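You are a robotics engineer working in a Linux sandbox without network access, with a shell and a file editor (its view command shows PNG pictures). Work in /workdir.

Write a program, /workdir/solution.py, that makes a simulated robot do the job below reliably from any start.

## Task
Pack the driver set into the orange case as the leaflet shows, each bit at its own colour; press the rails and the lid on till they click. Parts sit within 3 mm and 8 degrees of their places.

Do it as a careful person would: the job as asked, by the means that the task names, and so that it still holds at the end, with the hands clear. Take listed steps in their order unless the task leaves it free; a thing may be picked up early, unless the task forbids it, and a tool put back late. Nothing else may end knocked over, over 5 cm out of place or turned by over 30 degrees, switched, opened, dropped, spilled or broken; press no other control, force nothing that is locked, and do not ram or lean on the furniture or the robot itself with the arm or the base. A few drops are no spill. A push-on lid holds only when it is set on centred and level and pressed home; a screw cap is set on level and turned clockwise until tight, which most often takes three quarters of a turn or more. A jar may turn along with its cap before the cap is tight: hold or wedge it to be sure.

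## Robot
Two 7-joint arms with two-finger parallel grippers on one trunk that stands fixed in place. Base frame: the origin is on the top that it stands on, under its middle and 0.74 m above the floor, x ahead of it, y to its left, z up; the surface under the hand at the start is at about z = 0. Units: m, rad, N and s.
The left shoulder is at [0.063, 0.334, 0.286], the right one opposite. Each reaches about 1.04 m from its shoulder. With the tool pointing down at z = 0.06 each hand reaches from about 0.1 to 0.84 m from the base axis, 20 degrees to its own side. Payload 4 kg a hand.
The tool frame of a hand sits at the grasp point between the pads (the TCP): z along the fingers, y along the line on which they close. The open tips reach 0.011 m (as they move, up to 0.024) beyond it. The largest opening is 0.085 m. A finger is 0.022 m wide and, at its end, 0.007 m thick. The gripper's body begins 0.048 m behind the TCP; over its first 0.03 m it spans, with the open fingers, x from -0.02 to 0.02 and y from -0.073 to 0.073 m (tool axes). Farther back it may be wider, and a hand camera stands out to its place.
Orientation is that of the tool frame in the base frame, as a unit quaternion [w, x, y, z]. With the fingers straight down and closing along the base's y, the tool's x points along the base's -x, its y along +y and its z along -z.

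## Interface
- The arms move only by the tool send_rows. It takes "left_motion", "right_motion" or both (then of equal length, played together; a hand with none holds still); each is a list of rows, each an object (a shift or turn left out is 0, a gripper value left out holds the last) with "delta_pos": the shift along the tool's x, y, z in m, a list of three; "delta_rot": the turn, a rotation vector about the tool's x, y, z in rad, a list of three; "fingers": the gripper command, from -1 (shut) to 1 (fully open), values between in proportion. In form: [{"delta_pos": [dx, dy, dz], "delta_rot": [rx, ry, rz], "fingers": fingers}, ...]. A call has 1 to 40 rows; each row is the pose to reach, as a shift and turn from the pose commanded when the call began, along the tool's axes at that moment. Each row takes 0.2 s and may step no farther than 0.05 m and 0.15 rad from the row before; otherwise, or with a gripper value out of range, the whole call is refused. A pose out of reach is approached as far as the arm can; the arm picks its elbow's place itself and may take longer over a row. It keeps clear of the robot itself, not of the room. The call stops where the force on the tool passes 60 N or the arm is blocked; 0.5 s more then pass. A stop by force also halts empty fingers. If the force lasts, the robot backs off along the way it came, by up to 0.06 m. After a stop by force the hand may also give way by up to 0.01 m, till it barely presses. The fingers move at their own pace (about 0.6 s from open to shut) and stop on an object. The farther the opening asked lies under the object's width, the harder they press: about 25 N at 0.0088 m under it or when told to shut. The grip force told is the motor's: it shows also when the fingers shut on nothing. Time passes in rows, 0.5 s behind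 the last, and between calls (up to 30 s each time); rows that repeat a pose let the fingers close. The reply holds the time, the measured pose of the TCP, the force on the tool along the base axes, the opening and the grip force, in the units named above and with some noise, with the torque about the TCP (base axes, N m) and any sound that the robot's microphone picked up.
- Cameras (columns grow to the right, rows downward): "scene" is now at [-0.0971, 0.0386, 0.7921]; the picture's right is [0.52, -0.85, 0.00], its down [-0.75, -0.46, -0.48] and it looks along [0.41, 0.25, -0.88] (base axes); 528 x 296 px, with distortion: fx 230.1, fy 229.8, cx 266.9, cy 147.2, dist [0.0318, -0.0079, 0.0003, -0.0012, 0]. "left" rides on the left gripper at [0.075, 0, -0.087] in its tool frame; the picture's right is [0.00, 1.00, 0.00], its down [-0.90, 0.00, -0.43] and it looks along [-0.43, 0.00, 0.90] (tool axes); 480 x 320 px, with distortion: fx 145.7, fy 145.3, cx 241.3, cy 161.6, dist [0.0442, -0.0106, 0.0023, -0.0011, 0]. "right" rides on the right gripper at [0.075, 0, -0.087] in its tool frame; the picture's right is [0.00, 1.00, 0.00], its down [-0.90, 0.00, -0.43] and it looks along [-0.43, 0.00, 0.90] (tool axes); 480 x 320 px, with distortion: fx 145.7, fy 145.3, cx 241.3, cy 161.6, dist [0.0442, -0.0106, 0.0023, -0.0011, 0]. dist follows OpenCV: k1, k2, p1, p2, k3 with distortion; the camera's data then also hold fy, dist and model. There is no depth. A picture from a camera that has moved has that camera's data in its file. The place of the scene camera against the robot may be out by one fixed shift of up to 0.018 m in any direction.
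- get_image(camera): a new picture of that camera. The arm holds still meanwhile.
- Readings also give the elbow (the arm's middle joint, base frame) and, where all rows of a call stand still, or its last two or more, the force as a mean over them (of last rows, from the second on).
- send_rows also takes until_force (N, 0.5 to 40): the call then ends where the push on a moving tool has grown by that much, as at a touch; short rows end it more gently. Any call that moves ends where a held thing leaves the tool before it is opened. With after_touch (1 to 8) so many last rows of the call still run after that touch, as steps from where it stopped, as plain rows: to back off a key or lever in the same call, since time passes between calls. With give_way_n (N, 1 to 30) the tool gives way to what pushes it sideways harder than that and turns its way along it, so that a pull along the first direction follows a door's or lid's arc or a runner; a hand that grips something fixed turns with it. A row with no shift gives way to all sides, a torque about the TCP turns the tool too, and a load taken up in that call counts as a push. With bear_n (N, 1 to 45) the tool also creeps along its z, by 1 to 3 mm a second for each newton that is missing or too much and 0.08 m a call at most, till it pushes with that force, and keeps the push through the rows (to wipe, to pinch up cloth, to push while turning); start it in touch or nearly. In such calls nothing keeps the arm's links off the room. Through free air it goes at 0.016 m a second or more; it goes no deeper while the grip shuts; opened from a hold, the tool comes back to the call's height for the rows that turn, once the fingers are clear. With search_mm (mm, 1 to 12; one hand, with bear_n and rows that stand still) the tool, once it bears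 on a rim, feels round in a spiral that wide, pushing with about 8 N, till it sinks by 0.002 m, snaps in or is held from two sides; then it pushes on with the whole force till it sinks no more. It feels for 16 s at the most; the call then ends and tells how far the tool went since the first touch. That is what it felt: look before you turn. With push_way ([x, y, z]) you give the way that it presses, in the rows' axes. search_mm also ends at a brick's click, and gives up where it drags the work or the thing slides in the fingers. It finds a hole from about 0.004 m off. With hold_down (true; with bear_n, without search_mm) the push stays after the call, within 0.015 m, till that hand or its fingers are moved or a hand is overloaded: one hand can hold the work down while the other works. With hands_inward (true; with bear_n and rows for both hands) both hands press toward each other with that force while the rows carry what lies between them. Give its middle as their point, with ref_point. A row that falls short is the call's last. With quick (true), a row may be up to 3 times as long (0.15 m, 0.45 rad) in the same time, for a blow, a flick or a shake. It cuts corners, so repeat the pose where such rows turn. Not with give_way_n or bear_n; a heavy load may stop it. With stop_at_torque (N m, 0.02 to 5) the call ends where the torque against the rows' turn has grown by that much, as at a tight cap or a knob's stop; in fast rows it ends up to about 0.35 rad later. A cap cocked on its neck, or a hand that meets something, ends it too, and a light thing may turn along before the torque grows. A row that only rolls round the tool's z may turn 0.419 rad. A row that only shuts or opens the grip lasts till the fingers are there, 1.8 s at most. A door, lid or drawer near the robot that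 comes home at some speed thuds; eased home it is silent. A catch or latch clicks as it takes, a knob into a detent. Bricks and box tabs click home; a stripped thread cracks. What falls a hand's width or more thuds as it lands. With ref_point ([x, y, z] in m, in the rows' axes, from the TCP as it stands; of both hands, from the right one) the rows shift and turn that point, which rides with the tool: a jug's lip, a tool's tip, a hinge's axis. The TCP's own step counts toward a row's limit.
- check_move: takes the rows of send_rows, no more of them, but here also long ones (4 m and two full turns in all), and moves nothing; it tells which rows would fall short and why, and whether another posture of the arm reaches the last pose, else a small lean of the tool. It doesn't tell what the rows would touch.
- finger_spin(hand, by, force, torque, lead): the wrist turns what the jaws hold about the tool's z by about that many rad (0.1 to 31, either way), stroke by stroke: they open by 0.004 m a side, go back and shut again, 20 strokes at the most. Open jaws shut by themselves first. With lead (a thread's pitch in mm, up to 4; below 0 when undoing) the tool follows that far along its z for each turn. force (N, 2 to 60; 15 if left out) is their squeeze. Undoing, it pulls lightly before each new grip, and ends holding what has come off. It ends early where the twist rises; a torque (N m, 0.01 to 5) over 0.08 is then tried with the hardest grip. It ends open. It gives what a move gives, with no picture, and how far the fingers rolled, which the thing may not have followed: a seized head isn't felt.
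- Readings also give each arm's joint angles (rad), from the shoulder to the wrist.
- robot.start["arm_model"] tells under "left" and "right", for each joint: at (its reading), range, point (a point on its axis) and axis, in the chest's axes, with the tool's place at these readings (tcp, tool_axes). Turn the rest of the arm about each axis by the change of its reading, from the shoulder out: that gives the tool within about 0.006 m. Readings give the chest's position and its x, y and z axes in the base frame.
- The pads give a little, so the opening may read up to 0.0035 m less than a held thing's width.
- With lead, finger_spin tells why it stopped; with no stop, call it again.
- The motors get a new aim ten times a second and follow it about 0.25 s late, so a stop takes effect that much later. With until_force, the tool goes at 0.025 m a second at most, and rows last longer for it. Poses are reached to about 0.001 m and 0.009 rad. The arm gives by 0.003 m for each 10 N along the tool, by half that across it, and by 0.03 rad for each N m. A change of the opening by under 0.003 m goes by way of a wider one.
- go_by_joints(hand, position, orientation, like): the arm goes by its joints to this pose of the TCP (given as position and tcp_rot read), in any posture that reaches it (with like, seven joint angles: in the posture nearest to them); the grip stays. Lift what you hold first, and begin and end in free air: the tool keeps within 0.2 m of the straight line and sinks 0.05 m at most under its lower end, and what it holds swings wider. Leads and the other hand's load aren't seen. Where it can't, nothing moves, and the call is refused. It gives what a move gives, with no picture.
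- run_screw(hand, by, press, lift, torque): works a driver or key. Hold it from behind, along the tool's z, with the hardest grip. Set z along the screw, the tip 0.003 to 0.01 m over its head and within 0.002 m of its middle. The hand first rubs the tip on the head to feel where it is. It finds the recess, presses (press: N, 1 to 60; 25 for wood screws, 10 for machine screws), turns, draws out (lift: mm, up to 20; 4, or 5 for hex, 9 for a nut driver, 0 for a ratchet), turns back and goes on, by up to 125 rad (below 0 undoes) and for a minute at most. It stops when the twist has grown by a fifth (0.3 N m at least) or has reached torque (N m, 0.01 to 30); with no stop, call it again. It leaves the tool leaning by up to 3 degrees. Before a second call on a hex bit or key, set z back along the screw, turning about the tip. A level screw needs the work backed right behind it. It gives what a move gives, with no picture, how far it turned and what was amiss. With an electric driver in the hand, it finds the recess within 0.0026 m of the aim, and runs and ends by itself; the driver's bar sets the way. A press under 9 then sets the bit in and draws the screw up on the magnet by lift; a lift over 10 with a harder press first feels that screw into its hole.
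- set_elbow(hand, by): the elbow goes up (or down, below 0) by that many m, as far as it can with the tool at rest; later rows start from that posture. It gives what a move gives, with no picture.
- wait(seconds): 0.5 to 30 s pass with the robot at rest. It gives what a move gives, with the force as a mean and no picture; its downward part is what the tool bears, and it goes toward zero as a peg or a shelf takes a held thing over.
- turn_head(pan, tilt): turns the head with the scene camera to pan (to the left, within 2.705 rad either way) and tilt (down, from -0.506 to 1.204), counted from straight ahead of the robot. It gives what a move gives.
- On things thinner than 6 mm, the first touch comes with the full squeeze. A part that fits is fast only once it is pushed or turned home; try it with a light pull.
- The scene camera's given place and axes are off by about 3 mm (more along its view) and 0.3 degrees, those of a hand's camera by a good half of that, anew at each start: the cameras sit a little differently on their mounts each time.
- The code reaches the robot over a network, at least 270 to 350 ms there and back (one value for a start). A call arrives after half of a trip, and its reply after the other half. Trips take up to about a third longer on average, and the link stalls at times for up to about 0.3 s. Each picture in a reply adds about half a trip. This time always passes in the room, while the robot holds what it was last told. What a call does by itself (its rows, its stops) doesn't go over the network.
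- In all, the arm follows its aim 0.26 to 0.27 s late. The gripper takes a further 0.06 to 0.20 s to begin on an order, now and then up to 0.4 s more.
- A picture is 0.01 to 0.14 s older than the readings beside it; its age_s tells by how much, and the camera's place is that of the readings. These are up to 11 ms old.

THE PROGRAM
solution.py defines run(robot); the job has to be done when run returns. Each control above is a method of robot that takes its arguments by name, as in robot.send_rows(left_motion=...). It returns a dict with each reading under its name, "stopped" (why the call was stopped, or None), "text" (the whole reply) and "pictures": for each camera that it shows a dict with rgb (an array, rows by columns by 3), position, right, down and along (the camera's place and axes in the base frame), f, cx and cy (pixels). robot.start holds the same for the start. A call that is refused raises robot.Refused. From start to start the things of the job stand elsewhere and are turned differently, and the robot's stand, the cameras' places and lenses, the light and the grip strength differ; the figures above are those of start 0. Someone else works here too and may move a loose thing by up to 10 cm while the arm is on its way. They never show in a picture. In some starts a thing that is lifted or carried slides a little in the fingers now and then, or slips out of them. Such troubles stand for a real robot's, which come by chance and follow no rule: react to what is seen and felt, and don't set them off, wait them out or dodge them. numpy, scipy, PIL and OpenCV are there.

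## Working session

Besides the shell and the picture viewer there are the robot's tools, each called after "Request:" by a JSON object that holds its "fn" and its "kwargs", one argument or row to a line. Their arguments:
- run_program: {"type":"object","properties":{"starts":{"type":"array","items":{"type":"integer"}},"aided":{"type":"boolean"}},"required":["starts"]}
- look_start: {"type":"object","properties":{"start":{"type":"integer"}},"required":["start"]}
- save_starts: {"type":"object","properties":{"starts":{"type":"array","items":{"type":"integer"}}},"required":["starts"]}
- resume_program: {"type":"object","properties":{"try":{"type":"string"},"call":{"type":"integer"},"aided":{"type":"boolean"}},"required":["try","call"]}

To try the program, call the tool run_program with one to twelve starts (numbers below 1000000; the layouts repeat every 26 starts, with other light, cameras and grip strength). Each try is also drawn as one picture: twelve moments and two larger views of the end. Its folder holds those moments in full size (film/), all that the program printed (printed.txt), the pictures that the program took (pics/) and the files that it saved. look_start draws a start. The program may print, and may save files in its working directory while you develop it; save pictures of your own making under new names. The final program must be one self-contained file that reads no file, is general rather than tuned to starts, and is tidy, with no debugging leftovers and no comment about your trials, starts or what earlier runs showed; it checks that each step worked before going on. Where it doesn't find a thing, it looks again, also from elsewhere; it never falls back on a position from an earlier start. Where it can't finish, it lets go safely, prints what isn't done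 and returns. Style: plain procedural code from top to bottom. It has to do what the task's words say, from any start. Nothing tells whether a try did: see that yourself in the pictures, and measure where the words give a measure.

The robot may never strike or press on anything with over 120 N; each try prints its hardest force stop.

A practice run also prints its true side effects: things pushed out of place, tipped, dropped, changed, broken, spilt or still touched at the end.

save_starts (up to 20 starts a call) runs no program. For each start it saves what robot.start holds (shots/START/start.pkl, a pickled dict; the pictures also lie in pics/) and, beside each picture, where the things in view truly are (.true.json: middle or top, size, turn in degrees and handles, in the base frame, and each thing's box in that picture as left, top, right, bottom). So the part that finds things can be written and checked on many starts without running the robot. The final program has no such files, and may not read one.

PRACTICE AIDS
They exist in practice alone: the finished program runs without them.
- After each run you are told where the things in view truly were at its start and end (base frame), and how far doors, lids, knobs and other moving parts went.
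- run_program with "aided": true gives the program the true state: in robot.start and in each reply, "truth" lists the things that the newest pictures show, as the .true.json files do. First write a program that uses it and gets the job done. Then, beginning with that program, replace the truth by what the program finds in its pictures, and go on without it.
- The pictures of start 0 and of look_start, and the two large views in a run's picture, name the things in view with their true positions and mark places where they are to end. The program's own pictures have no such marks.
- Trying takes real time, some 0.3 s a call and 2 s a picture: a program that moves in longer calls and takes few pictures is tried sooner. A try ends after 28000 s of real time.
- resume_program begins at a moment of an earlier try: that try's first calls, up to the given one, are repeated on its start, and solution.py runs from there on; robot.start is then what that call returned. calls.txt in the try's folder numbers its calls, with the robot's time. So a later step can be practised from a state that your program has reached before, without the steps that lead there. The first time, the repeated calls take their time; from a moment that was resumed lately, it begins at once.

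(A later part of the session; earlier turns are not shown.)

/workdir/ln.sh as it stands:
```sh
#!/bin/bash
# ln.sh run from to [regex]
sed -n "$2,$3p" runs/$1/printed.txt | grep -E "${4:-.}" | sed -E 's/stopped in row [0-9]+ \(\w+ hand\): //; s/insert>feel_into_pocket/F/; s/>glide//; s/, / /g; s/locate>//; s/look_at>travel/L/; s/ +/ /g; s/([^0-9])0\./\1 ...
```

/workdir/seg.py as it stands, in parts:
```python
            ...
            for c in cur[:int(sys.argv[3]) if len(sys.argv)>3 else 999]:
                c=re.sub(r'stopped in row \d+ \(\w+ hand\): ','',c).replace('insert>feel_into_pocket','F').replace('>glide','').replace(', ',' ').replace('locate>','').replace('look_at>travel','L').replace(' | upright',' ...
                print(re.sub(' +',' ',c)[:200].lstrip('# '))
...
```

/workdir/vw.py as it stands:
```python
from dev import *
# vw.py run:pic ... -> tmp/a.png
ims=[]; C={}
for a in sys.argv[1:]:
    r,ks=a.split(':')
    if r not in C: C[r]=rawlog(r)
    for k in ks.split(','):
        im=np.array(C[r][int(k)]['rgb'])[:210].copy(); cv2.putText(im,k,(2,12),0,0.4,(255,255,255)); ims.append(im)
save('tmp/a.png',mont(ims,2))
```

Request:
{"fn": "run_program", "kwargs": {
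  "starts": [78,80,81,86,87,88,92,94],
  "aided": true
}}

```text
start 78: the program ran to its end; ended at 1246 s after 527 calls; force stops 0; side effects: none; picture: runs/019_start78/film.png
truly, at the start (base frame, m): orange driver case middle [0.382, 0.263, 0.01], turned 84.0 degrees; red collar bit middle [0.449, -0.074, 0.033], turned -84.0 degrees; orange collar bit middle [0.44, 0.003, 0.033], turned -84.0 degrees; yellow collar bit middle [0.455, -0.126, 0.033], turned -84.0 degrees; green collar bit middle [0.435, 0.055, 0.033], turned -84.0 degrees; blue collar bit middle [0.443, -0.023, 0.033], turned -84.0 degrees; purple collar bit middle [0.452, -0.1, 0.033], turned -84.0 degrees; white collar bit middle [0.438, 0.029, 0.033], turned -84.0 degrees; pink collar bit middle [0.446, -0.049, 0.033], turned -84.0 degrees; eight millimetre socket middle [0.256, 0.101, 0.014], turned 38.0 degrees; ten millimetre socket middle [0.263, 0.153, 0.014], turned -159.0 degrees; twelve millimetre socket middle [0.649, -0.03, 0.014], turned -174.0 degrees; fourteen millimetre socket middle [0.249, -0.194, 0.014], turned -104.0 degrees; seventeen millimetre socket middle [0.293, -0.102, 0.014], turned -145.0 degrees; extension bar middle [0.357, -0.028, 0.027], turned -70.0 degrees; ratchet middle [0.133, 0.009, 0.012], turned -56.0 degrees
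truly, at the end (base frame, m): orange driver case middle [0.382, 0.263, 0.01], turned 84.0 degrees; red collar bit middle [0.321, 0.193, 0.045], turned -95.0 degrees; orange collar bit middle [0.323, 0.213, 0.045], turned -95.0 degrees; yellow collar bit middle [0.325, 0.232, 0.045], turned -95.0 degrees; green collar bit middle [0.327, 0.252, 0.045], turned -79.0 degrees; blue collar bit middle [0.329, 0.272, 0.045], turned -95.0 degrees; purple collar bit middle [0.332, 0.304, 0.045], turned -50.0 degrees; white collar bit middle [0.334, 0.324, 0.045], turned -50.0 degrees; pink collar bit middle [0.336, 0.344, 0.045], turned -50.0 degrees; eight millimetre socket middle [0.358, 0.188, 0.024], turned 47.0 degrees; ten millimetre socket middle [0.361, 0.215, 0.024], turned -160.0 degrees; twelve millimetre socket middle [0.364, 0.243, 0.024], turned -152.0 degrees; fourteen millimetre socket middle [0.367, 0.273, 0.024], turned -47.0 degrees; seventeen millimetre socket middle [0.37, 0.305, 0.024], turned -67.0 degrees; ratchet middle [0.401, 0.261, 0.026], turned 85.0 degrees; teal bit driver middle [0.434, 0.255, 0.025], turned 84.0 degrees

start 80: the program ran to its end; ended at 1084 s after 464 calls; force stops 0; side effects: none; picture: runs/019_start80/film.png
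truly, at the start (base frame, m): orange driver case middle [0.386, 0.196, 0.01], turned -73.0 degrees; red collar bit middle [0.455, -0.162, 0.033], turned -94.0 degrees; orange collar bit middle [0.461, -0.084, 0.033], turned -94.0 degrees; yellow collar bit middle [0.452, -0.214, 0.033], turned -94.0 degrees; green collar bit middle [0.464, -0.032, 0.033], turned -94.0 degrees; blue collar bit middle [0.459, -0.11, 0.033], turned -94.0 degrees; purple collar bit middle [0.454, -0.188, 0.033], turned -94.0 degrees; white collar bit middle [0.462, -0.058, 0.033], turned -94.0 degrees; pink collar bit middle [0.457, -0.136, 0.033], turned -94.0 degrees; eight millimetre socket middle [0.142, -0.072, 0.014], turned -162.0 degrees; ten millimetre socket middle [0.29, -0.168, 0.014], turned -161.0 degrees; twelve millimetre socket middle [0.29, 0.021, 0.014], turned 173.0 degrees; fourteen millimetre socket middle [0.332, 0.011, 0.014], turned 163.0 degrees; seventeen millimetre socket middle [0.389, -0.023, 0.014], turned -71.0 degrees; extension bar middle [0.142, -0.03, 0.027], turned -113.0 degrees; ratchet middle [0.204, 0.094, 0.012], turned -174.0 degrees
truly, at the end (base frame, m): orange driver case middle [0.386, 0.196, 0.01], turned -73.0 degrees; red collar bit middle [0.415, 0.284, 0.045], turned -73.0 degrees; orange collar bit middle [0.421, 0.265, 0.045], turned -73.0 degrees; yellow collar bit middle [0.427, 0.247, 0.045], turned -73.0 degrees; green collar bit middle [0.433, 0.227, 0.045], turned -73.0 degrees; blue collar bit middle [0.439, 0.208, 0.045], turned -73.0 degrees; purple collar bit middle [0.448, 0.177, 0.045], turned -42.0 degrees; white collar bit middle [0.453, 0.158, 0.045], turned -43.0 degrees; pink collar bit middle [0.459, 0.14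, 0.045], turned -43.0 degrees; twelve millimetre socket middle [0.395, 0.221, 0.024], turned 130.0 degrees; fourteen millimetre socket middle [0.404, 0.192, 0.024], turned -173.0 degrees; seventeen millimetre socket middle [0.413, 0.162, 0.024], turned -34.0 degrees; extension bar middle [0.423, 0.13, 0.037], turned -110.0 degrees; ratchet middle [0.367, 0.191, 0.026], turned -73.0 degrees; teal bit driver middle [0.336, 0.183, 0.025], turned -73.0 degrees; long bit rail middle [0.427, 0.246, 0.021], turned -73.0 degrees

start 81: the program ran to its end; ended at 2602 s after 1000 calls; force stops 0; side effects: none; picture: runs/019_start81/film.png
truly, at the start (base frame, m): orange driver case middle [0.405, 0.172, 0.01], turned -97.0 degrees; red collar bit middle [0.414, -0.181, 0.033], turned -83.0 degrees; orange collar bit middle [0.404, -0.103, 0.033], turned -83.0 degrees; yellow collar bit middle [0.42, -0.232, 0.033], turned -83.0 degrees; green collar bit middle [0.398, -0.051, 0.033], turned -83.0 degrees; blue collar bit middle [0.408, -0.129, 0.033], turned -83.0 degrees; purple collar bit middle [0.417, -0.206, 0.033], turned -83.0 degrees; white collar bit middle [0.401, -0.077, 0.033], turned -83.0 degrees; pink collar bit middle [0.411, -0.155, 0.033], turned -83.0 degrees; eight millimetre socket middle [0.271, 0.163, 0.014], turned -100.0 degrees; ten millimetre socket middle [0.089, -0.143, 0.014], turned 131.0 degrees; twelve millimetre socket middle [0.262, 0.108, 0.014], turned -150.0 degrees; fourteen millimetre socket middle [0.499, -0.235, 0.014], turned -55.0 degrees; seventeen millimetre socket middle [0.251, 0.334, 0.014], turned -96.0 degrees; extension bar middle [0.331, -0.144, 0.027], turned -55.0 degrees; ratchet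 middle [0.1, 0.023, 0.012], turned -61.0 degrees
truly, at the end (base frame, m): orange driver case middle [0.399, 0.16, 0.01], turned -98.0 degrees; red collar bit middle [0.463, 0.229, 0.045], turned -98.0 degrees; orange collar bit middle [0.459, 0.208, 0.045], turned -98.0 degrees; yellow collar bit middle [0.457, 0.189, 0.045], turned -98.0 degrees; green collar bit middle [0.454, 0.169, 0.045], turned -98.0 degrees; blue collar bit middle [0.452, 0.149, 0.045], turned -98.0 degrees; eight millimetre socket middle [0.425, 0.233, 0.024], turned -45.0 degrees; ten millimetre socket middle [0.421, 0.207, 0.024], turned -147.0 degrees; twelve millimetre socket middle [0.418, 0.18, 0.024], turned -163.0 degrees; fourteen millimetre socket middle [0.413, 0.15, 0.024], turned -79.0 degrees; seventeen millimetre socket middle [0.409, 0.118, 0.024], turned 172.0 degrees; ratchet middle [0.38, 0.163, 0.026], turned -98.0 degrees; teal bit driver middle [0.348, 0.169, 0.025], turned -98.0 degrees; long bit rail middle [0.458, 0.189, 0.021], turned -98.0 degrees; short bit rail middle [0.24, 0.24, 0.011], turned -60.0 degrees; clear case lid middle [0.414, 0.424, 0.046], turned -85.0 degrees

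start 86: the program ran to its end; ended at 1177 s after 504 calls; force stops 0; side effects: none; picture: runs/019_start86/film.png
truly, at the start (base frame, m): orange driver case middle [0.384, 0.167, 0.01], turned -90.0 degrees; red collar bit middle [0.399, -0.196, 0.033], turned -99.0 degrees; orange collar bit middle [0.411, -0.119, 0.033], turned -99.0 degrees; yellow collar bit middle [0.391, -0.248, 0.033], turned -99.0 degrees; green collar bit middle [0.42, -0.068, 0.033], turned -99.0 degrees; blue collar bit middle [0.407, -0.145, 0.033], turned -99.0 degrees; purple collar bit middle [0.395, -0.222, 0.033], turned -99.0 degrees; white collar bit middle [0.416, -0.094, 0.033], turned -99.0 degrees; pink collar bit middle [0.403, -0.171, 0.033], turned -99.0 degrees; eight millimetre socket middle [0.163, -0.156, 0.014], turned -27.0 degrees; ten millimetre socket middle [0.321, -0.01, 0.014], turned -86.0 degrees; twelve millimetre socket middle [0.476, -0.056, 0.014], turned 146.0 degrees; fourteen millimetre socket middle [0.141, 0.038, 0.014], turned -174.0 degrees; seventeen millimetre socket middle [0.39, 0.014, 0.014], turned -54.0 degrees; extension bar middle [0.161, -0.122, 0.027], turned -103.0 degrees; ratchet middle [0.181, 0.279, 0.012], turned 44.0 degrees
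truly, at the end (base frame, m): orange driver case middle [0.384, 0.167, 0.01], turned -90.0 degrees; red collar bit middle [0.438, 0.243, 0.045], turned -93.0 degrees; orange collar bit middle [0.438, 0.223, 0.045], turned -90.0 degrees; yellow collar bit middle [0.438, 0.203, 0.045], turned -92.0 degrees; green collar bit middle [0.438, 0.183, 0.045], turned -92.0 degrees; blue collar bit middle [0.438, 0.163, 0.045], turned -89.0 degrees; purple collar bit middle [0.438, 0.131, 0.045], turned -92.0 degrees; white collar bit middle [0.437, 0.111, 0.045], turned -92.0 degrees; pink collar bit middle [0.437, 0.091, 0.045], turned -92.0 degrees; twelve millimetre socket middle [0.4, 0.189, 0.024], turned -157.0 degrees; fourteen millimetre socket middle [0.4, 0.159, 0.024], turned -143.0 degrees; seventeen millimetre socket middle [0.399, 0.126, 0.024], turned -62.0 degrees; extension bar middle [0.4, 0.093, 0.037], turned -44.0 degrees; ratchet middle [0.364, 0.167, 0.026], turned -90.0 degrees; teal bit driver middle [0.332, 0.169, 0.025], turned -90.0 degrees; long bit rail middle [0.438, 0.203, 0.021], turned -90.0 degrees

start 87: the program ran to its end; ended at 1537 s after 643 calls; force stops 0; side effects: none; picture: runs/019_start87/film.png
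truly, at the start (base frame, m): orange driver case middle [0.388, 0.369, 0.01], turned -91.0 degrees; red collar bit middle [0.365, 0.019, 0.033], turned -93.0 degrees; orange collar bit middle [0.37, 0.097, 0.033], turned -93.0 degrees; yellow collar bit middle [0.362, -0.033, 0.033], turned -93.0 degrees; green collar bit middle [0.373, 0.149, 0.033], turned -93.0 degrees; blue collar bit middle [0.368, 0.071, 0.033], turned -93.0 degrees; purple collar bit middle [0.364, -0.007, 0.033], turned -93.0 degrees; white collar bit middle [0.372, 0.123, 0.033], turned -93.0 degrees; pink collar bit middle [0.367, 0.045, 0.033], turned -93.0 degrees; eight millimetre socket middle [0.352, 0.201, 0.014], turned -17.0 degrees; ten millimetre socket middle [0.493, -0.12, 0.014], turned 137.0 degrees; twelve millimetre socket middle [0.257, 0.065, 0.014], turned -127.0 degrees; fourteen millimetre socket middle [0.452, -0.019, 0.014], turned 24.0 degrees; seventeen millimetre socket middle [0.15, 0.321, 0.014], turned -138.0 degrees; extension bar middle [0.293, 0.017, 0.027], turned -80.0 degrees; ratchet middle [0.071, 0.242, 0.012], turned -4.0 degrees
truly, at the end (base frame, m): orange driver case middle [0.388, 0.369, 0.01], turned -91.0 degrees; red collar bit middle [0.443, 0.444, 0.045], turned -89.0 degrees; orange collar bit middle [0.442, 0.424, 0.045], turned -90.0 degrees; yellow collar bit middle [0.442, 0.404, 0.045], turned -91.0 degrees; green collar bit middle [0.442, 0.384, 0.045], turned -91.0 degrees; blue collar bit middle [0.442, 0.363, 0.045], turned -90.0 degrees; purple collar bit middle [0.441, 0.331, 0.045], turned -58.0 degrees; white collar bit middle [0.441, 0.312, 0.045], turned -45.0 degrees; pink collar bit middle [0.441, 0.292, 0.045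], turned -60.0 degrees; twelve millimetre socket middle [0.405, 0.391, 0.024], turned -9.0 degrees; fourteen millimetre socket middle [0.404, 0.36, 0.024], turned 114.0 degrees; seventeen millimetre socket middle [0.403, 0.327, 0.024], turned 148.0 degrees; extension bar middle [0.403, 0.294, 0.037], turned -55.0 degrees; ratchet middle [0.369, 0.37, 0.026], turned -91.0 degrees; teal bit driver middle [0.337, 0.372, 0.025], turned -91.0 degrees; long bit rail middle [0.443, 0.404, 0.021], turned -91.0 degrees

start 88: the program ran to its end; ended at 1210 s after 540 calls; force stops 0; side effects: none; picture: runs/019_start88/film.png
truly, at the start (base frame, m): orange driver case middle [0.308, 0.21, 0.01], turned 162.0 degrees; red collar bit middle [0.469, -0.033, 0.033], turned -92.0 degrees; orange collar bit middle [0.472, 0.045, 0.033], turned -92.0 degrees; yellow collar bit middle [0.466, -0.084, 0.033], turned -92.0 degrees; green collar bit middle [0.474, 0.097, 0.033], turned -92.0 degrees; blue collar bit middle [0.471, 0.019, 0.033], turned -92.0 degrees; purple collar bit middle [0.468, -0.059, 0.033], turned -92.0 degrees; white collar bit middle [0.473, 0.071, 0.033], turned -92.0 degrees; pink collar bit middle [0.47, -0.007, 0.033], turned -92.0 degrees; eight millimetre socket middle [0.379, 0.079, 0.014], turned -105.0 degrees; ten millimetre socket middle [0.358, 0.004, 0.014], turned 111.0 degrees; twelve millimetre socket middle [0.381, -0.052, 0.014], turned -19.0 degrees; fourteen millimetre socket middle [0.414, 0.044, 0.014], turned 97.0 degrees; seventeen millimetre socket middle [0.552, -0.052, 0.014], turned -177.0 degrees; extension bar middle [0.211, -0.027, 0.027], turned -110.0 degrees; ratchet middle [0.396, -0.189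, 0.012], turned -172.0 degrees
truly, at the end (base frame, m): orange driver case middle [0.307, 0.209, 0.01], turned 162.0 degrees; red collar bit middle [0.362, 0.135, 0.045], turned -18.0 degrees; orange collar bit middle [0.344, 0.141, 0.045], turned -8.0 degrees; yellow collar bit middle [0.325, 0.147, 0.045], turned -18.0 degrees; green collar bit middle [0.305, 0.154, 0.045], turned -18.0 degrees; blue collar bit middle [0.287, 0.159, 0.045], turned -18.0 degrees; purple collar bit middle [0.256, 0.17, 0.045], turned -63.0 degrees; white collar bit middle [0.237, 0.176, 0.045], turned -63.0 degrees; pink collar bit middle [0.218, 0.182, 0.045], turned -63.0 degrees; eight millimetre socket middle [0.374, 0.17, 0.024], turned -67.0 degrees; ten millimetre socket middle [0.349, 0.178, 0.024], turned 133.0 degrees; twelve millimetre socket middle [0.323, 0.187, 0.024], turned 37.0 degrees; fourteen millimetre socket middle [0.294, 0.197, 0.024], turned 111.0 degrees; seventeen millimetre socket middle [0.263, 0.207, 0.024], turned -108.0 degrees; ratchet middle [0.313, 0.228, 0.022], turned 162.0 degrees; teal bit driver middle [0.325, 0.258, 0.025], turned 161.0 degrees

start 92: the program ran to its end; ended at 1708 s after 703 calls; force stops 0; side effects: none; picture: runs/019_start92/film.png
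truly, at the start (base frame, m): orange driver case middle [0.362, 0.236, 0.01], turned -89.0 degrees; red collar bit middle [0.448, -0.048, 0.033], turned -87.0 degrees; orange collar bit middle [0.443, 0.03, 0.033], turned -87.0 degrees; yellow collar bit middle [0.451, -0.1, 0.033], turned -87.0 degrees; green collar bit middle [0.44, 0.081, 0.033], turned -87.0 degrees; blue collar bit middle [0.445, 0.004, 0.033], turned -87.0 degrees; purple collar bit middle [0.45, -0.074, 0.033], turned -87.0 degrees; white collar bit middle [0.442, 0.056, 0.033], turned -87.0 degrees; pink collar bit middle [0.446, -0.022, 0.033], turned -87.0 degrees; eight millimetre socket middle [0.358, -0.011, 0.014], turned 23.0 degrees; ten millimetre socket middle [0.603, -0.115, 0.014], turned -26.0 degrees; twelve millimetre socket middle [0.492, 0.378, 0.014], turned -144.0 degrees; fourteen millimetre socket middle [0.301, 0.089, 0.014], turned -54.0 degrees; seventeen millimetre socket middle [0.657, -0.008, 0.014], turned 26.0 degrees; extension bar middle [0.261, -0.026, 0.027], turned -51.0 degrees; ratchet middle [0.322, -0.158, 0.012], turned -124.0 degrees
truly, at the end (base frame, m): orange driver case middle [0.362, 0.236, 0.01], turned -89.0 degrees; red collar bit middle [0.414, 0.313, 0.045], turned -88.0 degrees; orange collar bit middle [0.415, 0.294, 0.045], turned -89.0 degrees; yellow collar bit middle [0.415, 0.274, 0.045], turned -66.0 degrees; green collar bit middle [0.416, 0.254, 0.045], turned -88.0 degrees; blue collar bit middle [0.416, 0.233, 0.045], turned -88.0 degrees; purple collar bit middle [0.416, 0.201, 0.045], turned -88.0 degrees; white collar bit middle [0.417, 0.182, 0.045], turned -68.0 degrees; pink collar bit middle [0.418, 0.161, 0.045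], turned -63.0 degrees; twelve millimetre socket middle [0.378, 0.258, 0.024], turned -167.0 degrees; fourteen millimetre socket middle [0.378, 0.229, 0.024], turned -12.0 degrees; seventeen millimetre socket middle [0.379, 0.196, 0.024], turned 57.0 degrees; extension bar middle [0.38, 0.163, 0.037], turned 10.0 degrees; ratchet middle [0.343, 0.236, 0.026], turned -89.0 degrees; teal bit driver middle [0.31, 0.236, 0.025], turned -89.0 degrees; long bit rail middle [0.415, 0.273, 0.021], turned -89.0 degrees

start 94: the program ran to its end; ended at 1245 s after 531 calls; force stops 0; side effects: none; picture: runs/019_start94/film.png
truly, at the start (base frame, m): orange driver case middle [0.359, 0.262, 0.01], turned -100.0 degrees; red collar bit middle [0.455, -0.032, 0.033], turned -98.0 degrees; orange collar bit middle [0.466, 0.045, 0.033], turned -98.0 degrees; yellow collar bit middle [0.447, -0.084, 0.033], turned -98.0 degrees; green collar bit middle [0.474, 0.096, 0.033], turned -98.0 degrees; blue collar bit middle [0.462, 0.019, 0.033], turned -98.0 degrees; purple collar bit middle [0.451, -0.058, 0.033], turned -98.0 degrees; white collar bit middle [0.47, 0.07, 0.033], turned -98.0 degrees; pink collar bit middle [0.459, -0.007, 0.033], turned -98.0 degrees; eight millimetre socket middle [0.302, 0.069, 0.014], turned -14.0 degrees; ten millimetre socket middle [0.41, -0.156, 0.014], turned 24.0 degrees; twelve millimetre socket middle [0.186, -0.005, 0.014], turned -18.0 degrees; fourteen millimetre socket middle [0.213, 0.145, 0.014], turned 177.0 degrees; seventeen millimetre socket middle [0.213, 0.203, 0.014], turned -24.0 degrees; extension bar middle [0.355, 0.001, 0.027], turned -96.0 degrees; ratchet middle [0.162, 0.393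, 0.012], turned -175.0 degrees
truly, at the end (base frame, m): orange driver case middle [0.359, 0.262, 0.01], turned -100.0 degrees; red collar bit middle [0.425, 0.327, 0.045], turned -100.0 degrees; orange collar bit middle [0.421, 0.308, 0.045], turned -100.0 degrees; yellow collar bit middle [0.418, 0.288, 0.045], turned -100.0 degrees; green collar bit middle [0.414, 0.268, 0.045], turned -100.0 degrees; blue collar bit middle [0.411, 0.249, 0.045], turned -100.0 degrees; purple collar bit middle [0.406, 0.217, 0.045], turned -68.0 degrees; white collar bit middle [0.402, 0.198, 0.045], turned -100.0 degrees; pink collar bit middle [0.399, 0.178, 0.045], turned -70.0 degrees; twelve millimetre socket middle [0.379, 0.281, 0.024], turned 42.0 degrees; fourteen millimetre socket middle [0.373, 0.251, 0.024], turned 158.0 degrees; seventeen millimetre socket middle [0.367, 0.219, 0.024], turned -68.0 degrees; extension bar middle [0.362, 0.186, 0.037], turned -91.0 degrees; ratchet middle [0.34, 0.265, 0.026], turned -100.0 degrees; teal bit driver middle [0.309, 0.273, 0.025], turned -100.0 degrees; long bit rail middle [0.418, 0.288, 0.021], turned -100.0 degrees
```

```bash
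cd /workdir && ./sm.sh 019
```

```text
start78 off {} | long rail plans2 | driver !!True -1.5 -0.6 0.0 yaw 0 tilt 180 clicks 2 t 629.1 call 234 plans2 SLIP | socket 17 plans2 | extension pecks3 plans2 | green pecks3 | The set is packed and the lid is on. | real 1072 cpu 86 MB 374
start80 off {} | extension pecks12 | The set is packed and the lid is on. | real 963 cpu 71 MB 374
start81 off {} | long rail !!True 0.8 -1.0 40.0 yaw 0 tilt 0 clicks 0 t 465.0 call 155 plans2 pop | ratchet pecks20 plans14 pop,pop,pop,pop,pop,pop,pop,pop,pop,pop,pop | socket 17 plans3 | extension pecks4 plans2 | orange pecks3 | blue pecks3 | Traceback (most recent call last): | TimeoutError: dev limit | real 2179 cpu 185 MB 374
start86 off {'yellow': 5, 'purple': 4} | long rail plans2 | socket 17 plans2 | extension pecks3 plans2 | orange pecks3 | yellow pecks6 | The set is packed and the lid is on. | real 1041 cpu 80 MB 374
start87 off {} | long rail pecks6 plans2 | short rail plans2 SLIP | ratchet pecks4 plans2 | socket 8 pecks6 | socket 17 plans4 SLIP | extension plans2 | yellow pecks4 | lid plans2 SLIP | The set is packed and the lid is on. | real 1280 cpu 106 MB 374
start88 off {} | short rail pecks4 pop | ratchet !!True -0.1 0.0 -7.0 yaw -1 tilt 176 clicks 2 t 548.0 call 217 plans3 SLIP | socket 17 plans3 | extension plans2 | green pecks5 | white pecks3 | The set is packed and the lid is on. | real 1053 cpu 78 MB 374
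start92 off {} | long rail pecks18 | socket 10 plans7 thud,SLIP,SLIP,SLIP,SLIP | extension plans2 | yellow pecks3 | The set is packed and the lid is on. | real 1439 cpu 95 MB 374
start94 off {} | short rail plans2 | ratchet plans2 | socket 17 plans2 | extension pecks11 | The set is packed and the lid is on. | real 1102 cpu 83 MB 374
```

```bash
cd /workdir && cat seg.py; grep -n -E "^PACK|EXPLORED" runs/019_start81/printed.txt | cut -c1-120 | head -8; python seg.py 019_start81 "long rail" 70 | sed -E 's/stopped in row [0-9]+ \(\w+ hand\): //; s/insert>feel_into_pocket/F/; s/>glide//; s/, / /g; s/locate>//; s/look_at>travel/L/; s/ +/ /g; s/([^0-9])0\./\1./g; s/^# //; s/array//g' | cut -c1-170
```

```text
import sys,re
# seg.py run part [maxlines] [regex]: log of one part
L=open('/workdir/runs/%s/printed.txt'%sys.argv[1]).read().split('\n'); cur=[]
for l in L:
    cur.append(l)
    if l.startswith(('PACK','EXPLORED')):
        if l.startswith('PACK '+sys.argv[2]+' |') or (sys.argv[2]=='explore' and l[0]=='E'):
            if len(sys.argv)>4: cur=[c for c in cur if re.search(sys.argv[4],c)]
            for c in cur[:int(sys.argv[3]) if len(sys.argv)>3 else 999]:
                c=re.sub(r'stopped in row \d+ \(\w+ hand\): ','',c).replace('insert>feel_into_pocket','F').replace('>glide','').replace(', ',' ').replace('locate>','').replace('look_at>travel','L').replace(' | upright','').replace('0.','.')
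                print(re.sub(' +',' ',c)[:200].lstrip('# '))
        cur=[]
118:EXPLORED True missing set() off {} clutter [[0.37, -0.63, 0.06, 0.12, 0.11], [0.38, -0.52, 0.02, 0.03, 0.04], [0.29,
185:PACK long rail | True 0.8 -1.0 40.0 yaw 0 tilt 0 clicks 0 t 465.0 call 155
702:PACK ratchet | True 0.5 0.9 0.0 yaw 0 tilt 0 clicks 0 t 1664.0 call 599
725:PACK driver | True -0.8 0.2 0.0 yaw 0 tilt 0 clicks 0 t 1695.9 call 616
749:PACK socket 8 | True 0.1 -0.4 0.0 yaw 0 tilt 0 clicks 0 t 1732.0 call 634
776:PACK socket 10 | True 0.4 -0.8 0.0 yaw 0 tilt 0 clicks 0 t 1787.7 call 656
800:PACK socket 12 | True -0.4 0.0 0.0 yaw 0 tilt 0 clicks 0 t 1822.2 call 674
823:PACK socket 14 | True -0.0 -0.7 0.0 yaw 0 tilt 0 clicks 0 t 1858.3 call 691
96 inspect>L l 31.0 [.1717 .4594 .1045] [-.1 .3 -.3] .03 
97 inspect>look_at pic 35
M inspect | long rail pic 35 score .47 shift .5 err -.4 .4 .0 -.5 tilt 0
PLAN long rail None
PLAN long rail ('left' 'pitch' [-.14 -.15] 'cost' [.85 .3] 'lift' [.04 .04] ([.1716 .4124 . 4.0927]) ([.24 .46 . 4.7124]) 'leaning left' 'upright')
98 pick>travel l 315.6 [.1806 .4087 .0763] [.4 -.4 .0] .03 
99 pick l 317.2 [.1805 .4088 .0762] [.4 .8 -.4] .032 
100 pick pic 36
M pick>still_there | long rail pic 36 score .59 shift .7 err .3 .4 .0 -.5 tilt 0
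101 pick l 32.5 [.1809 .4094 .036] [.1 .2 -.5] .032 
102 pick l 321.9 [.1805 .4093 .0377] [-1.0 -.1 4.6] .0221 
103 pick l 323.8 [.1804 .4087 .0769] [-.2 .9 -1.3] .021 
104 carry>travel l 326.5 [.2404 .4633 .075] [.5 -.5 -1.1] .021 
105 set_down>lower l 331.3 [.2398 .4619 .0415] [.5 .6 .6] .021 touch
106 set_down>let_go l 332.7 [.2396 .4619 .0415] [.6 .4 -.2] .0244 
107 set_down>let_go l 334.4 [.2399 .4622 .076] [-.3 .6 .2] .0244 
108 examine>L l 336.1 [.2401 .5217 .1054] [.0 -.2 .5] .0244 
109 examine>look_at pic 37
M examine | long rail 1 pic 37 margin .17 [.2416 .4591 . 4.7082] err .6 .1 .0 tilt 0
110 examine>L>park l 346.0 [.0603 .6798 .3201] [.1 .4 -.7] .0244 
111 examine>L r 349.7 [.3411 -.5022 .2456] [.1 -.8 .7] .0298 
112 examine>L r 353.2 [.32 -.1978 .1801] [-.3 .3 -.8] .0298 
113 examine>L r 357.7 [.3876 .1299 .1748] [.2 .4 -.5] .0298 
114 examine>L r 362.3 [.1798 .4175 .1042] [.8 .5 .4] .0298 
116 examine>look_at pic 38
117 examine>L>park r 368.1 [.3853 .1312 .1741] [.0 -.3 -.5] .0298 
118 examine>L>park r 372.7 [.3195 -.1978 .1802] [-.8 .4 .0] .0298 
119 examine>L>park r 376.2 [.3411 -.5015 .2462] [.2 .0 1.0] .0298 
120 examine>L>park r 379.8 [.0598 -.6798 .3201] [-.5 -.5 -.3] .0298 
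121 examine>L l 384.0 [.2953 .4061 .1049] [.1 .2 -.4] .0244 
123 examine>look_at pic 39
124 examine>L>park l 389.3 [.0597 .6802 .3201] [.2 -.5 -.9] .0244 
125 examine>L r 392.4 [.3588 -.6633 .2982] [.4 1.0 .2] .0298 
126 examine>L r 395.2 [.5945 -.3896 .2527] [-.3 -.4 .0] .0298 
127 examine>L r 398.1 [.5614 .025 .1871] [-.2 -.1 -.6] .0298 
128 examine>L r 40.9 [.2169 .3242 .1043] [-.8 -.2 -.1] .0298 
130 examine>look_at pic 40
131 examine>L>park r 404.9 [.5639 .0209 .1863] [-.8 -.1 .3] .0298 
132 examine>L>park r 408.0 [.5937 -.393 .2521] [.3 .0 .1] .0298 
133 examine>L>park r 411.0 [.358 -.6644 .2973] [-.3 .9 .1] .0298 
134 examine>L>park r 413.8 [.0596 -.6797 .3199] [.3 -.1 1.0] .0298 
135 examine>L l 418.0 [.1799 .544 .1046] [.6 .2 .0] .0244 
137 examine>look_at pic 41
M examine | long rail 5 pic 37 margin .29 [.2414 .4592 . 4.7113] err .4 .2 .0 tilt 0
PLAN long rail ('left' 'pitch' [.15 .15] 'cost' [.3 .3] 'lift' [.04 .04] ([.2414 .4592 . 4.7113]) ([.4623 .2015 .01 4.5953]) 'upright' 'upright')
138 pick>travel l 428.6 [.2416 .4597 .0771] [.5 -.2 .3] .0244 
139 pick l 429.8 [.2416 .4598 .0771] [.0 .0 -.8] .0324 
140 pick pic 42
M pick>still_there | long rail pic 42 score .51 shift .3 err .4 -.1 .0 -.2 tilt 0
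141 pick l 433.1 [.2415 .4599 .0363] [-.1 .3 -.1] .0324 
142 pick l 434.6 [.2417 .46 .0363] [-.8 .1 .3] .0199 
143 pick l 436.4 [.241 .46 .0766] [-1.0 -.2 -.7] .0199 
144 carry>travel l 438.1 [.2408 .46 .1164] [.2 .1 -.5] .0199 
145 carry>travel l 443.2 [.32 .1979 .1796] [-.2 .9 -.4] .0199 
146 carry>travel l 45.5 [.462 .2026 .127] [-1.0 -.3 -.9] .0199 
147 carry>travel l 451.9 [.4624 .2019 .0866] [.4 .7 -.4] .0199 
148 insert pic 43
M insert>track_case | case pic 43 score .70 shift .5 err -.2 -.7 .0 .4 tilt 0
149 insert l 453.6 [.4628 .2019 .0823] [.1 .8 -.1] .0199 
150 F>lower l 458.4 [.4629 .2018 .0465] [.7 .3 -2.8] .0199 heard: snap | touch
151 insert>let_go l 459.7 [.4627 .2019 .0479] [.6 1.0 -.1] .0245 heard: pop
152 insert>let_go l 461.6 [.4628 .2021 .089] [-.5 -.2 .1] .0245 
153 review>missing_parts l 462.9 [.4626 .2021 .0886] [.7 .1 .0] .0295 
154 review>missing_parts>L l 465.0 [.3542 .142 .1928] [-.1 .4 -.1] .0295 
155 review>missing_parts>look_at pic 44
M review>missing_parts>track_case | case pic 44 score .67 shift .5 err -.3 -.2 .0 .3 tilt 0
PACK long rail | True .8 -1.0 4.0 yaw 0 tilt 0 clicks 0 t 465.0 call 155
```

```bash
cd /workdir && ./ln.sh 019_start81 186 300 'PLAN|feel|insert|pop|snap|M ' | head -60
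```

```text
M inspect | short rail | upright pic 45 score .68 shift .2 err -.6 -.5 .0 .5 tilt 0
PLAN short rail ('right' 'pitch' [-.0 -.0] 'cost' [.0 .0] 'lift' [.04 .06] ([.1614 .1375 . 5.3137]) ([.4518 .1099 .01 4.5963]) 'upright' 'upright')
M pick>still_there | short rail | upright pic 46 score .64 shift .4 err -.3 -.8 .0 .0 tilt 0
170 insert pic 47
M insert>track_case | case | upright pic 47 score .64 shift .3 err -.3 -.5 .0 .3 tilt 0
171 insert r 502.3 [.452 .1102 .1004] [.0 .0 -.4] .0203 
172 F>lower r 509.3 [.4519 .1106 .0455] [.1 1.0 -1.0] .0203 heard: snap | touch
173 insert>press_home r 511.5 [.4519 .1106 .0455] [-2.3 -1.8 5.8] .0203 
174 insert>press_home r 513.8 [.4519 .1106 .0455] [-3.2 -2.9 11.1] .0203 
175 insert>press_home r 516.1 [.452 .1106 .0455] [-3.9 -4.4 16.6] .0203 
176 insert r 518.4 [.4526 .1097 .0951] [-.1 .1 -.3] .0203 heard: pop
M inspect | case | upright pic 48 score .70 shift 3.0 err .3 -.5 .0 -.0 tilt 0
M examine | short rail | upright 1 pic 49 margin .32 [.1619 .1375 . 5.3106] err -.1 .5 .0 tilt 0
M examine | short rail | upright 5 pic 49 margin .41 [.1617 .1373 . 5.3122] err -.3 .3 .0 tilt 0
PLAN short rail ('right' 'pitch' [-.0 -.0] 'cost' [.0 .0] 'lift' [.04 .06] ([.1617 .1373 . 5.3122]) ([.4511 .1063 .01 4.5896]) 'upright' 'upright')
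M pick>still_there | short rail | upright pic 54 score .67 shift .4 err -.5 .7 .0 .4 tilt 0
202 insert pic 55
M insert>track_case | case | upright pic 55 score .70 shift 1.0 err -.4 .2 .0 .2 tilt 0
203 insert r 600.6 [.4502 .1067 .1009] [-.3 -.1 -.8] .0201 
204 F>lower r 607.4 [.4511 .1072 .0467] [.6 -.8 .7] .0201 touch
205 insert>press_home r 609.7 [.4513 .1063 .0454] [-1.4 -3.6 6.8] .0201 heard: snap
206 insert>press_home r 612.0 [.4513 .1063 .0454] [-2.3 -4.6 11.1] .0201 
207 insert>press_home r 614.2 [.4513 .1063 .0454] [-4.1 -6.8 15.5] .0201 
208 insert r 616.5 [.4501 .1063 .0961] [.3 .0 -1.0] .0201 heard: pop
M inspect | case | upright pic 56 score .72 shift .8 err -.1 -.2 .0 -.1 tilt 0
M examine | short rail | upright 1 pic 57 margin .30 [.1621 .1371 . 5.3108] err .1 .1 .0 tilt 0
M examine | short rail | upright 5 pic 57 margin .42 [.1623 .1372 . 5.3107] err .3 .2 .0 tilt 0
PLAN short rail ('right' 'pitch' [-.0 -.0] 'cost' [.0 1.0] 'lift' [.04 .06] ([.1623 .1372 . 5.3107]) ([.4496 .1066 .01 4.5881]) 'upright' 'upright')
M pick>still_there | short rail | upright pic 62 score -.01 shift 3.3 err -78.3 -27.7 .0 -2.8 tilt 0
M examine | short rail | on its left 1 pic 63 margin -.15 [.1686 .1295 . 4.7124] err -69.4 -37.5 -1.0 tilt 0
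M new [[.228 .184] [.244 .152]] [.238 .167 .011]
M examine | short rail | upright 1 pic 65 margin .32 [.2382 .1666 . 5.344 ] err .2 -.4 .0 tilt 0
M examine | short rail | upright 5 pic 65 margin .41 [.2382 .1668 . 5.3419] err .2 -.2 .0 tilt 0
PLAN short rail ('right' 'pitch' [-.0 -.0] 'cost' [.73 1.0] 'lift' [.06 .06] ([.2382 .1668 . 5.3419]) ([.4496 .1066 .01 4.5881]) 'upright' 'upright')
M pick>still_there | short rail | upright pic 70 score .68 shift .4 err .5 -.5 .0 .2 tilt 0
```

```bash
cd /workdir && python vw.py 019_start81:44,45,46,47 && python - <<'E'
from PIL import Image
print(Image.open('/workdir/tmp/a.png').size)
E
```

```text
(960, 420)
```

```bash
cd /workdir && cat pk.py; python pk.py 019 4 | cut -c1-420
```

```text
import glob,re,sys,numpy as np
for f in sorted(glob.glob('runs/%s*/printed.txt'%sys.argv[1])):
    cur=None; T=[]; errs=[]; ins=''
    def flush():
        if len(T)>=int(sys.argv[2]):
            c,s=np.cos(yaw),np.sin(yaw); R=np.array([[c,-s,0],[s,c,0],[0,0,1]])
            print(f.split('/')[1][9:],cur,'p',pitch,errs,' '.join('%.1f,%.1f:%.1f%s'%(*((t-aim*(1,1,0))@R*1000),h) for t,h in T).replace('-0.','-.').replace(' 0.',' .').replace(',0.',',.'))
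    for l in open(f):
        m=re.match(r"PLAN (.*?) \(.*'pitch', \[\S+ (\S+)\].*array\(\[(.*?)\]\)",l)
        if m or l.startswith('PACK'): flush(); T=[]
        if m: cur=m[1]; pitch=m[2]; yaw=float(m[3].split(',')[3]); errs=[ins]
        m=re.match(r'M (\S+) .*err (\S+ \S+) \S+ (\S+)',l)
        if m and m[1].endswith('inspect'): ins=m[2]+' '+m[3]
        if m and m[1]=='insert>track_case': errs.append(m[2]+' '+m[3])
        m=re.match(r'# (\d+) (\S+) [lr] \S+ (\[.*?\])',l)
        if m and m[2]=='insert>glide' and not T: aim=np.array(eval(m[3]))
        if m and 'pocket>lower' in m[2]: T.append((np.array(eval(m[3])),'S' if 'snap' in l else ''))
80 extension p -0.0 ['-0.2 -0.4 0.0', '0.3 1.1 -0.4'] -.4,.1:56.3 .5,6.0:57.6 -.2,.2:56.5 1.2,.5:57.6 -.4,.0:56.7 .1,-.0:56.6 -.0,.2:56.5 1.2,-.4:57.7 .3,6.0:57.6 .0,-.3:56.9 1.9,-.3:57.7 -1.1,.3:48.5
81 short rail p -0.0 ['0.1 -0.2 -0.1', '-0.4 0.4 -0.1'] 0.3,1.3:54.5 -.8,-4.8:55.6 .3,1.1:53.9 -.1,.4:54.8 -.3,.9:54.8 1.2,.9:45.6S
81 short rail p -0.0 ['-0.5 0.8 0.5', '-0.9 1.1 0.5'] 0.5,.7:54.0 -.1,-4.9:55.8 -.3,1.0:54.9 .9,1.2:45.8S
81 extension p -0.0 ['0.2 -0.3 0.0', '0.6 1.1 -0.0'] 0.2,-.4:55.6 .9,5.6:56.8 1.0,.0:56.9 -.5,-.8:47.0
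86 yellow p -0.0 ['1.1 -0.8 -0.0', '-0.7 -0.1 0.0'] -.8,-.9:63.3 .3,5.4:70.4 .8,.0:70.3 .4,-.6:70.2 -.1,.5:70.2 -.8,-.6:58.4
87 long rail p -0.0 ['-0.5 -0.4 0.4', '-0.2 0.1 0.1'] -.6,.7:55.2 -.1,-5.0:55.5 1.3,.8:54.1 .6,.7:55.1 .5,1.0:54.9 1.9,1.4:45.3S
87 ratchet p -0.0 ['-1.0 0.1 -0.4', '0.2 0.1 -0.5'] -.0,.6:48.1 -.2,5.9:49.4 .9,.2:47.7 -.3,-.0:44.2
87 socket 8 p -0.0 ['0.1 -0.2 0.0', '0.3 -1.4 0.1'] -.9,.2:55.4 -.5,-5.9:56.5 -1.0,.3:55.3 -1.0,.2:55.5 .5,.2:56.4 -.9,.2:48.8
87 yellow p -0.0 ['0.5 -0.2 0.0', '-0.1 -0.5 -0.2'] -.2,-.1:68.9 .9,5.7:70.0 1.1,.1:70.0 -.0,.5:58.0
88 short rail p -0.0 ['0.1 -0.2 0.3', '-0.3 -0.3 -0.6'] 0.3,.1:50.6S .1,-5.9:61.2 -.2,-.2:60.3 .7,.7:50.7S
88 green p -0.0 ['-0.5 0.3 0.0', '0.2 0.6 -0.5'] -.5,.5:68.8 .1,6.8:70.3 .3,1.3:70.5 .5,.7:70.3 -1.3,.5:58.4
92 long rail p -0.0 ['-0.9 -0.1 -0.2', '-0.4 -0.1 0.4'] -.4,.4:55.1 -.2,-6.2:55.5 -.1,.3:54.7 .1,.3:54.5 -.5,.0:55.0 -.6,-.2:57.4 -.5,.3:57.5 -.1,.0:57.2 -1.0,-5.8:57.7 .1,-.4:57.0 -1.4,.2:57.8 -1.4,.0:57.7 -.5,-.6:57.5 -.3,-.7:57.3 .4,-.2:56.3 -.4,-5.8:57.8 -1.0,-.7:57.7 1.0,-.5:47.9S
94 extension p -0.0 ['-0.6 -0.9 0.0', '-0.1 0.6 0.0'] 0.2,.2:57.5 -.7,6.3:57.9 .7,.8:57.6 -1.1,.2:56.5 -.4,-.7:57.6 -1.2,.3:56.3 -.6,1.1:57.6 1.1,-.3:57.7 .5,5.7:57.6 2.5,.2:57.6 -1.7,-.1:47.8
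```

```bash
cd /workdir && python seg.py 019_start88 "ratchet" 70 'PLAN|M |pick|carry|slip|F>|PACK|holds' | cut -c1-170; echo; python seg.py 019_start78 "driver" 70 'PLAN|M |pick|carry|slip|F>|PACK|holds' | cut -c1-170
```

```text
M inspect | ratchet pic 47 score .78 shift .1 err .8 .3 .0 .3 tilt 0
PLAN ratchet ('right' 'pitch' [-.0 -.0] 'cost' [.0 .0] 'lift' [.04 .04] array([ .3968 -.1887 . 3.2867]) array([.3128 .2272 .014 2.8187]) 'upright' 'upright')
157 pick>travel r 41.7 [.3972 -.1887 .0701] [-.2 .5 -.6] .0302 
158 pick r 411.9 [.397 -.1887 .07] [.3 -.6 -.9] .0251 
159 pick pic 48
M pick>still_there | ratchet pic 48 score .69 shift 1.0 err -.2 -.0 .0 .1 tilt 0
160 pick r 415.1 [.3973 -.1888 .0302] [-.9 .6 -.1] .0251 
161 pick r 416.5 [.3972 -.1887 .0303] [-.2 -.1 -.6] .0136 
162 pick r 418.4 [.3963 -.1883 .07] [.0 .1 -2.4] .0136 
163 carry>travel r 419.8 [.3969 -.1882 .1101] [.4 -.1 -.7] .0 
164 carry>travel r 42.8 [.3966 -.1883 .1095] [-.2 .1 -.3] .0 stopped (right hand): the held thing left the tool
The ratchet has slipped out of the fingers.
165 carry>holds r 422.1 [.3964 -.1884 .1401] [.3 .1 -.1] .0299 
M examine | ratchet 1 pic 49 margin -.09 [ .3629 -.2127 . 2.9817] err -1.3 -1.7 3.5 tilt 176
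M examine | ratchet 1 pic 50 margin -.05 [ .3643 -.2116 . 3.002 ] err .1 -.6 3.5 tilt 176
M examine | ratchet 5 pic 50 margin .07 [ .3646 -.2116 .0048 2.9966] err .5 -.6 8.3 tilt 176
PLAN ratchet None
PLAN ratchet ('right' 'pitch' [-.0 -.0] 'cost' [.0 .0] 'lift' [.04 .04] array([ .3646 -.2116 .0048 2.9966]) array([ .44 -.22 . 3.1416]) 'upright' 'upright')
178 pick>travel r 466.1 [.3645 -.2112 .0744] [.7 .0 .3] .0299 
179 pick r 467.4 [.3644 -.2113 .0745] [-.2 .5 .9] .0259 
180 pick pic 55
M pick>still_there | ratchet pic 55 score .58 shift .2 err .5 -.8 11.8 -1.0 tilt 176
181 pick r 47.4 [.3642 -.2114 .0355] [.1 .3 -.2] .0259 
182 pick r 471.6 [.3645 -.2113 .0358] [-.6 .7 .0] .0138 
183 pick r 473.3 [.364 -.2123 .0751] [.5 .1 -.7] .0138 
184 carry>travel r 475.0 [.4405 -.2201 .0697] [.6 -1.0 -1.5] .0138 
M examine | ratchet 1 pic 56 margin .06 [ .3867 -.2199 . .0071] err -52.2 .1 3.5 tilt 176
M examine | ratchet 1 pic 57 margin -.06 [ .4394 -.2202 . 3.1281] err .3 -.2 3.5 tilt 176
M examine | ratchet 5 pic 57 margin .04 [ .4397 -.2196 . 3.1473] err .6 .4 3.5 tilt 176
PLAN ratchet ('right' 'pitch' [-.0 -.0] 'cost' [.0 .0] 'lift' [.04 .04] array([ .4397 -.2196 . 3.1473]) array([.3128 .2272 .014 2.8187]) 'upright' 'upright')
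201 pick>travel r 52.7 [.4398 -.2196 .0705] [-.1 .4 -.7] .0178 
202 pick r 521.9 [.4396 -.2198 .0695] [-.9 -.1 .2] .0259 
203 pick pic 62
M pick>still_there | ratchet pic 62 score .35 shift 2.4 err -1.6 -.2 7.0 -.1 tilt 176
204 pick r 525.1 [.4398 -.2201 .0298] [1.0 -.7 .3] .0259 
205 pick r 526.3 [.4395 -.2202 .0295] [.2 -.3 .5] .0135 
206 pick r 528.2 [.4397 -.2201 .0703] [-.4 -.1 -2.1] .0135 
207 carry>travel r 529.6 [.4396 -.22 .1101] [.0 -.1 -1.4] .0135 
208 carry>travel r 534.0 [.313 .2276 .123] [.4 -1.0 -1.5] .0135 
209 carry>travel r 535.3 [.313 .2265 .0833] [-.8 .5 -2.1] .0135 
M insert>track_case | case pic 63 score .63 shift .2 err -.2 -.1 -.0 -.7 tilt 0
M review>missing_parts>track_case | case pic 64 score .64 shift .1 err -.2 .1 -.0 -.5 tilt 0
PACK ratchet | True -.1 .0 -7.0 yaw -1 tilt 176 clicks 2 t 548.0 call 217

M inspect | driver pic 53 score .47 shift 1.1 err -.3 .6 .0 -.5 tilt 0
M search_upright>find_upright | driver pic 58 score .47 shift .4 err -.3 -.5 .0 .8 tilt 0
M search_upright>find_upright | driver pic 59 score .55 shift 42.2 err -1.1 -.2 .0 .5 tilt 0
PLAN driver ('left' 'pitch' [-.0 -.0] 'cost' [.0 .0] 'lift' [.04 .04] array([.3129 .0358 . 9.0149]) array([.4337 .2569 .014 1.4739]) 'upright' 'upright')
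197 pick>travel l 545.5 [.324 .0309 .0683] [.4 .0 .0] .0298 
198 pick l 547.0 [.3239 .031 .0682] [.7 -.3 .6] .0365 
199 pick pic 60
M pick>still_there | driver pic 60 score .62 shift .4 err -1.4 -.0 .0 .7 tilt 0
200 pick l 55.5 [.3242 .031 .0279] [.0 .3 .5] .0365 
201 pick l 551.8 [.3242 .031 .0283] [-.2 .7 .3] .0251 
202 pick l 553.8 [.3239 .0311 .0685] [.0 -.1 .2] .0251 
203 carry>travel l 555.4 [.3241 .0312 .1088] [-.6 -.1 -.3] .0008 
204 carry>travel l 556.5 [.324 .0313 .1083] [.4 .4 -.2] .0001 stopped (left hand): the held thing left the tool
The driver has slipped out of the fingers.
205 carry>holds l 557.8 [.3241 .0311 .1392] [.6 .9 -.5] .0299 
M examine | driver 1 pic 61 margin .11 [.3628 .0593 . 8.2209] err -.2 1.3 .0 tilt 180
M examine | driver 1 pic 62 margin .04 [.3633 .0586 . 8.2136] err .3 .6 .0 tilt 180
M examine | driver 5 pic 62 margin .24 [.363 .0588 . 8.2156] err -.0 .8 .0 tilt 180
PLAN driver ('left' 'pitch' [-.0 -.0] 'cost' [.49 .0] 'lift' [.04 .04] array([.363 .0588 . 8.2156]) array([.4337 .2569 .014 1.4739]) 'upright' 'upright')
218 pick>travel l 60.6 [.3673 .0472 .0685] [.3 .0 -.3] .0299 
219 pick l 602.1 [.3672 .0472 .0685] [.8 .9 .1] .0372 
220 pick pic 67
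M pick>still_there | driver pic 67 score .46 shift .5 err -.2 1.2 .0 -1.1 tilt 180
221 pick l 605.6 [.367 .0478 .0288] [.1 .2 .2] .0372 
222 pick l 607.1 [.3669 .0478 .0288] [.7 -.4 .3] .0251 
223 pick l 609.0 [.3679 .0479 .0689] [1.0 .4 -1.2] .0251 
224 carry>travel l 61.5 [.3681 .0484 .1093] [-.8 -.3 -.6] .0251 
225 carry>travel l 614.5 [.4325 .2452 .1228] [.6 .4 .1] .0251 
226 carry>travel l 615.9 [.4328 .2448 .0822] [-.1 -.7 .0] .0251 
M insert>track_case | case pic 68 score .61 shift .8 err -.7 -.4 -.0 .4 tilt 0
M review>missing_parts>track_case | case pic 69 score .59 shift .3 err -.8 -.1 -.0 .3 tilt 0
PACK driver | True -1.5 -.6 .0 yaw 0 tilt 180 clicks 2 t 629.1 call 234
```

```bash
cd /workdir && cat dev.py | head -60; cat vw.py
```

```text
import sys,glob,pickle,time,re
import cam
from cam import save,mont
for f in sorted(glob.glob('/workdir/src/s*.py')): exec(compile(open(f).read(),f,'exec'))
np.set_printoptions(precision=2,suppress=True,linewidth=200)
NM={'orange driver case':'case','eight millimetre socket':'socket 8','ten millimetre socket':'socket 10','twelve millimetre socket':'socket 12','fourteen millimetre socket':'socket 14','seventeen millimetre socket':'socket 17','extension bar':'extension','teal bit driver':'driver','long bit rail':'long rail','short bit rail':'short rail','clear case lid':'lid','long beech block':'block'}
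def nm(n): return NM.get(n,n.replace(' collar bit',''))
def tp(t): return np.array([*t['centre'][:2],t['foot_top_z'][0],np.radians(t['yaw'])])
def vlog(run):
    out=[]
    for p in cam.log(run):
        v=make_view(p,p['hand']); t=p['tag'].split(':'); v['tag']=t[0]; v['name']=nm(t[-1]); v['truth']={nm(k):t for k,t in p['truth'].items()}; v['st']=p['st']; out.append(v)
    return out
def u8(a): return np.clip(a,0,255).astype(np.uint8)
def pair(v,solids,pose,hx,hy,level,cell,ground=WOOD):
    pl=raster((-hx,-hy),(hx,hy),level,cell); a=u8(sample(v,to_world(pose,pl))[0]); b=u8(paint(solids,to_local(pose,v['eye']),pl,ground))
    e=cv2.Canny(b,30,60)>0; c=a.copy(); c[e]=c[e]//2+np.uint8([0,127,127]); return c[::-1]
def Lazy(v): return v
def at(v):
    "restore state at view v and give it its range"
    import copy; known.clear(); known.update(copy.deepcopy(v['state'])); known.setdefault('unfound',[])
    if 'range' not in v: v['range']=clear_range(v,0 if known['held'] else reading(v['camera'],'gripper_width'))
    return v
def rawlog(run):
    f=open(f'runs/{run}/out.pkl','rb'); L=[]
    while True:
        try: x=pickle.load(f)
        except Exception: return L
        if isinstance(x,list): return x
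        L.append(x)
def plog(run):
    out=[]; L=rawlog(run)
    if run<'013':
        pos={int(m[1]):np.array(eval(m[2])) for m in re.finditer(r'# (\d+) \S+ [lr] \S+ (\[.*?\])',open(f'runs/{run}/printed.txt').read())}
        for h in('left','right'):
            b=np.median([pos[p['call']-1]-0.0302*p['down']-0.1108*p['along']-p['position'] for p in L if p['hand']==h and p['tag'] in('cal','survey')],0)
            for p in L:
                if p['hand']==h: p['position']=p['position']+b
    H={h:np.zeros((50,50)) for h in('left','right','scene')}
    for p in L:
        v=make_view(p,p['hand'],H[p['hand']]); t=p['tag'].split(':'); v['tag']=t[0]; v['name']=t[-1]
        for k in ('truth','stack','call','poses','eye','axes','state','tool'):
            if k in p: v[k]=p[k]
        if 'state' in p and p['hand']!='scene': v=Lazy(v)
        out.append(v)
    return out
def setup(run):
    M,T=pickle.load(open('tmp/cal.pkl','rb'))[run]; V=[remount(v,M[v['camera']]) for v in plog(run)]
    sc=[v for v in V if v['tag']=='scene']; L=find_leaflets(sc); w=find_wall(sc,max(l[0] for l in L)+0.17)
    known.clear(); known.update(poses={},fixed=robot_boxes()+room_boxes(L,w),clutter=[],rests={},packed=[],held=None,failures=[],hand='left',fallen=set())
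    for v in V:
        if v['camera']!='scene': v['range']=clear_range(v,0.03)
    return V,[v for v in V if v['tag']=='survey'],T,L,w
RUNS=list(pickle.load(open('tmp/cal.pkl','rb')))
def pmap(f,xs):
    import multiprocessing; cv2.setNumThreads(1)
    with multiprocessing.Pool(2) as p: return p.map(f,xs,1)
def falls(fn='tmp/f26.pkl'):
    F=pickle.load(open(fn,'rb'))
    for f in F:
from dev import *
# vw.py run:pic ... -> tmp/a.png
ims=[]; C={}
for a in sys.argv[1:]:
    r,ks=a.split(':')
    if r not in C: C[r]=rawlog(r)
    for k in ks.split(','):
        im=np.array(C[r][int(k)]['rgb'])[:210].copy(); cv2.putText(im,k,(2,12),0,0.4,(255,255,255)); ims.append(im)
save('tmp/a.png',mont(ims,2))
```

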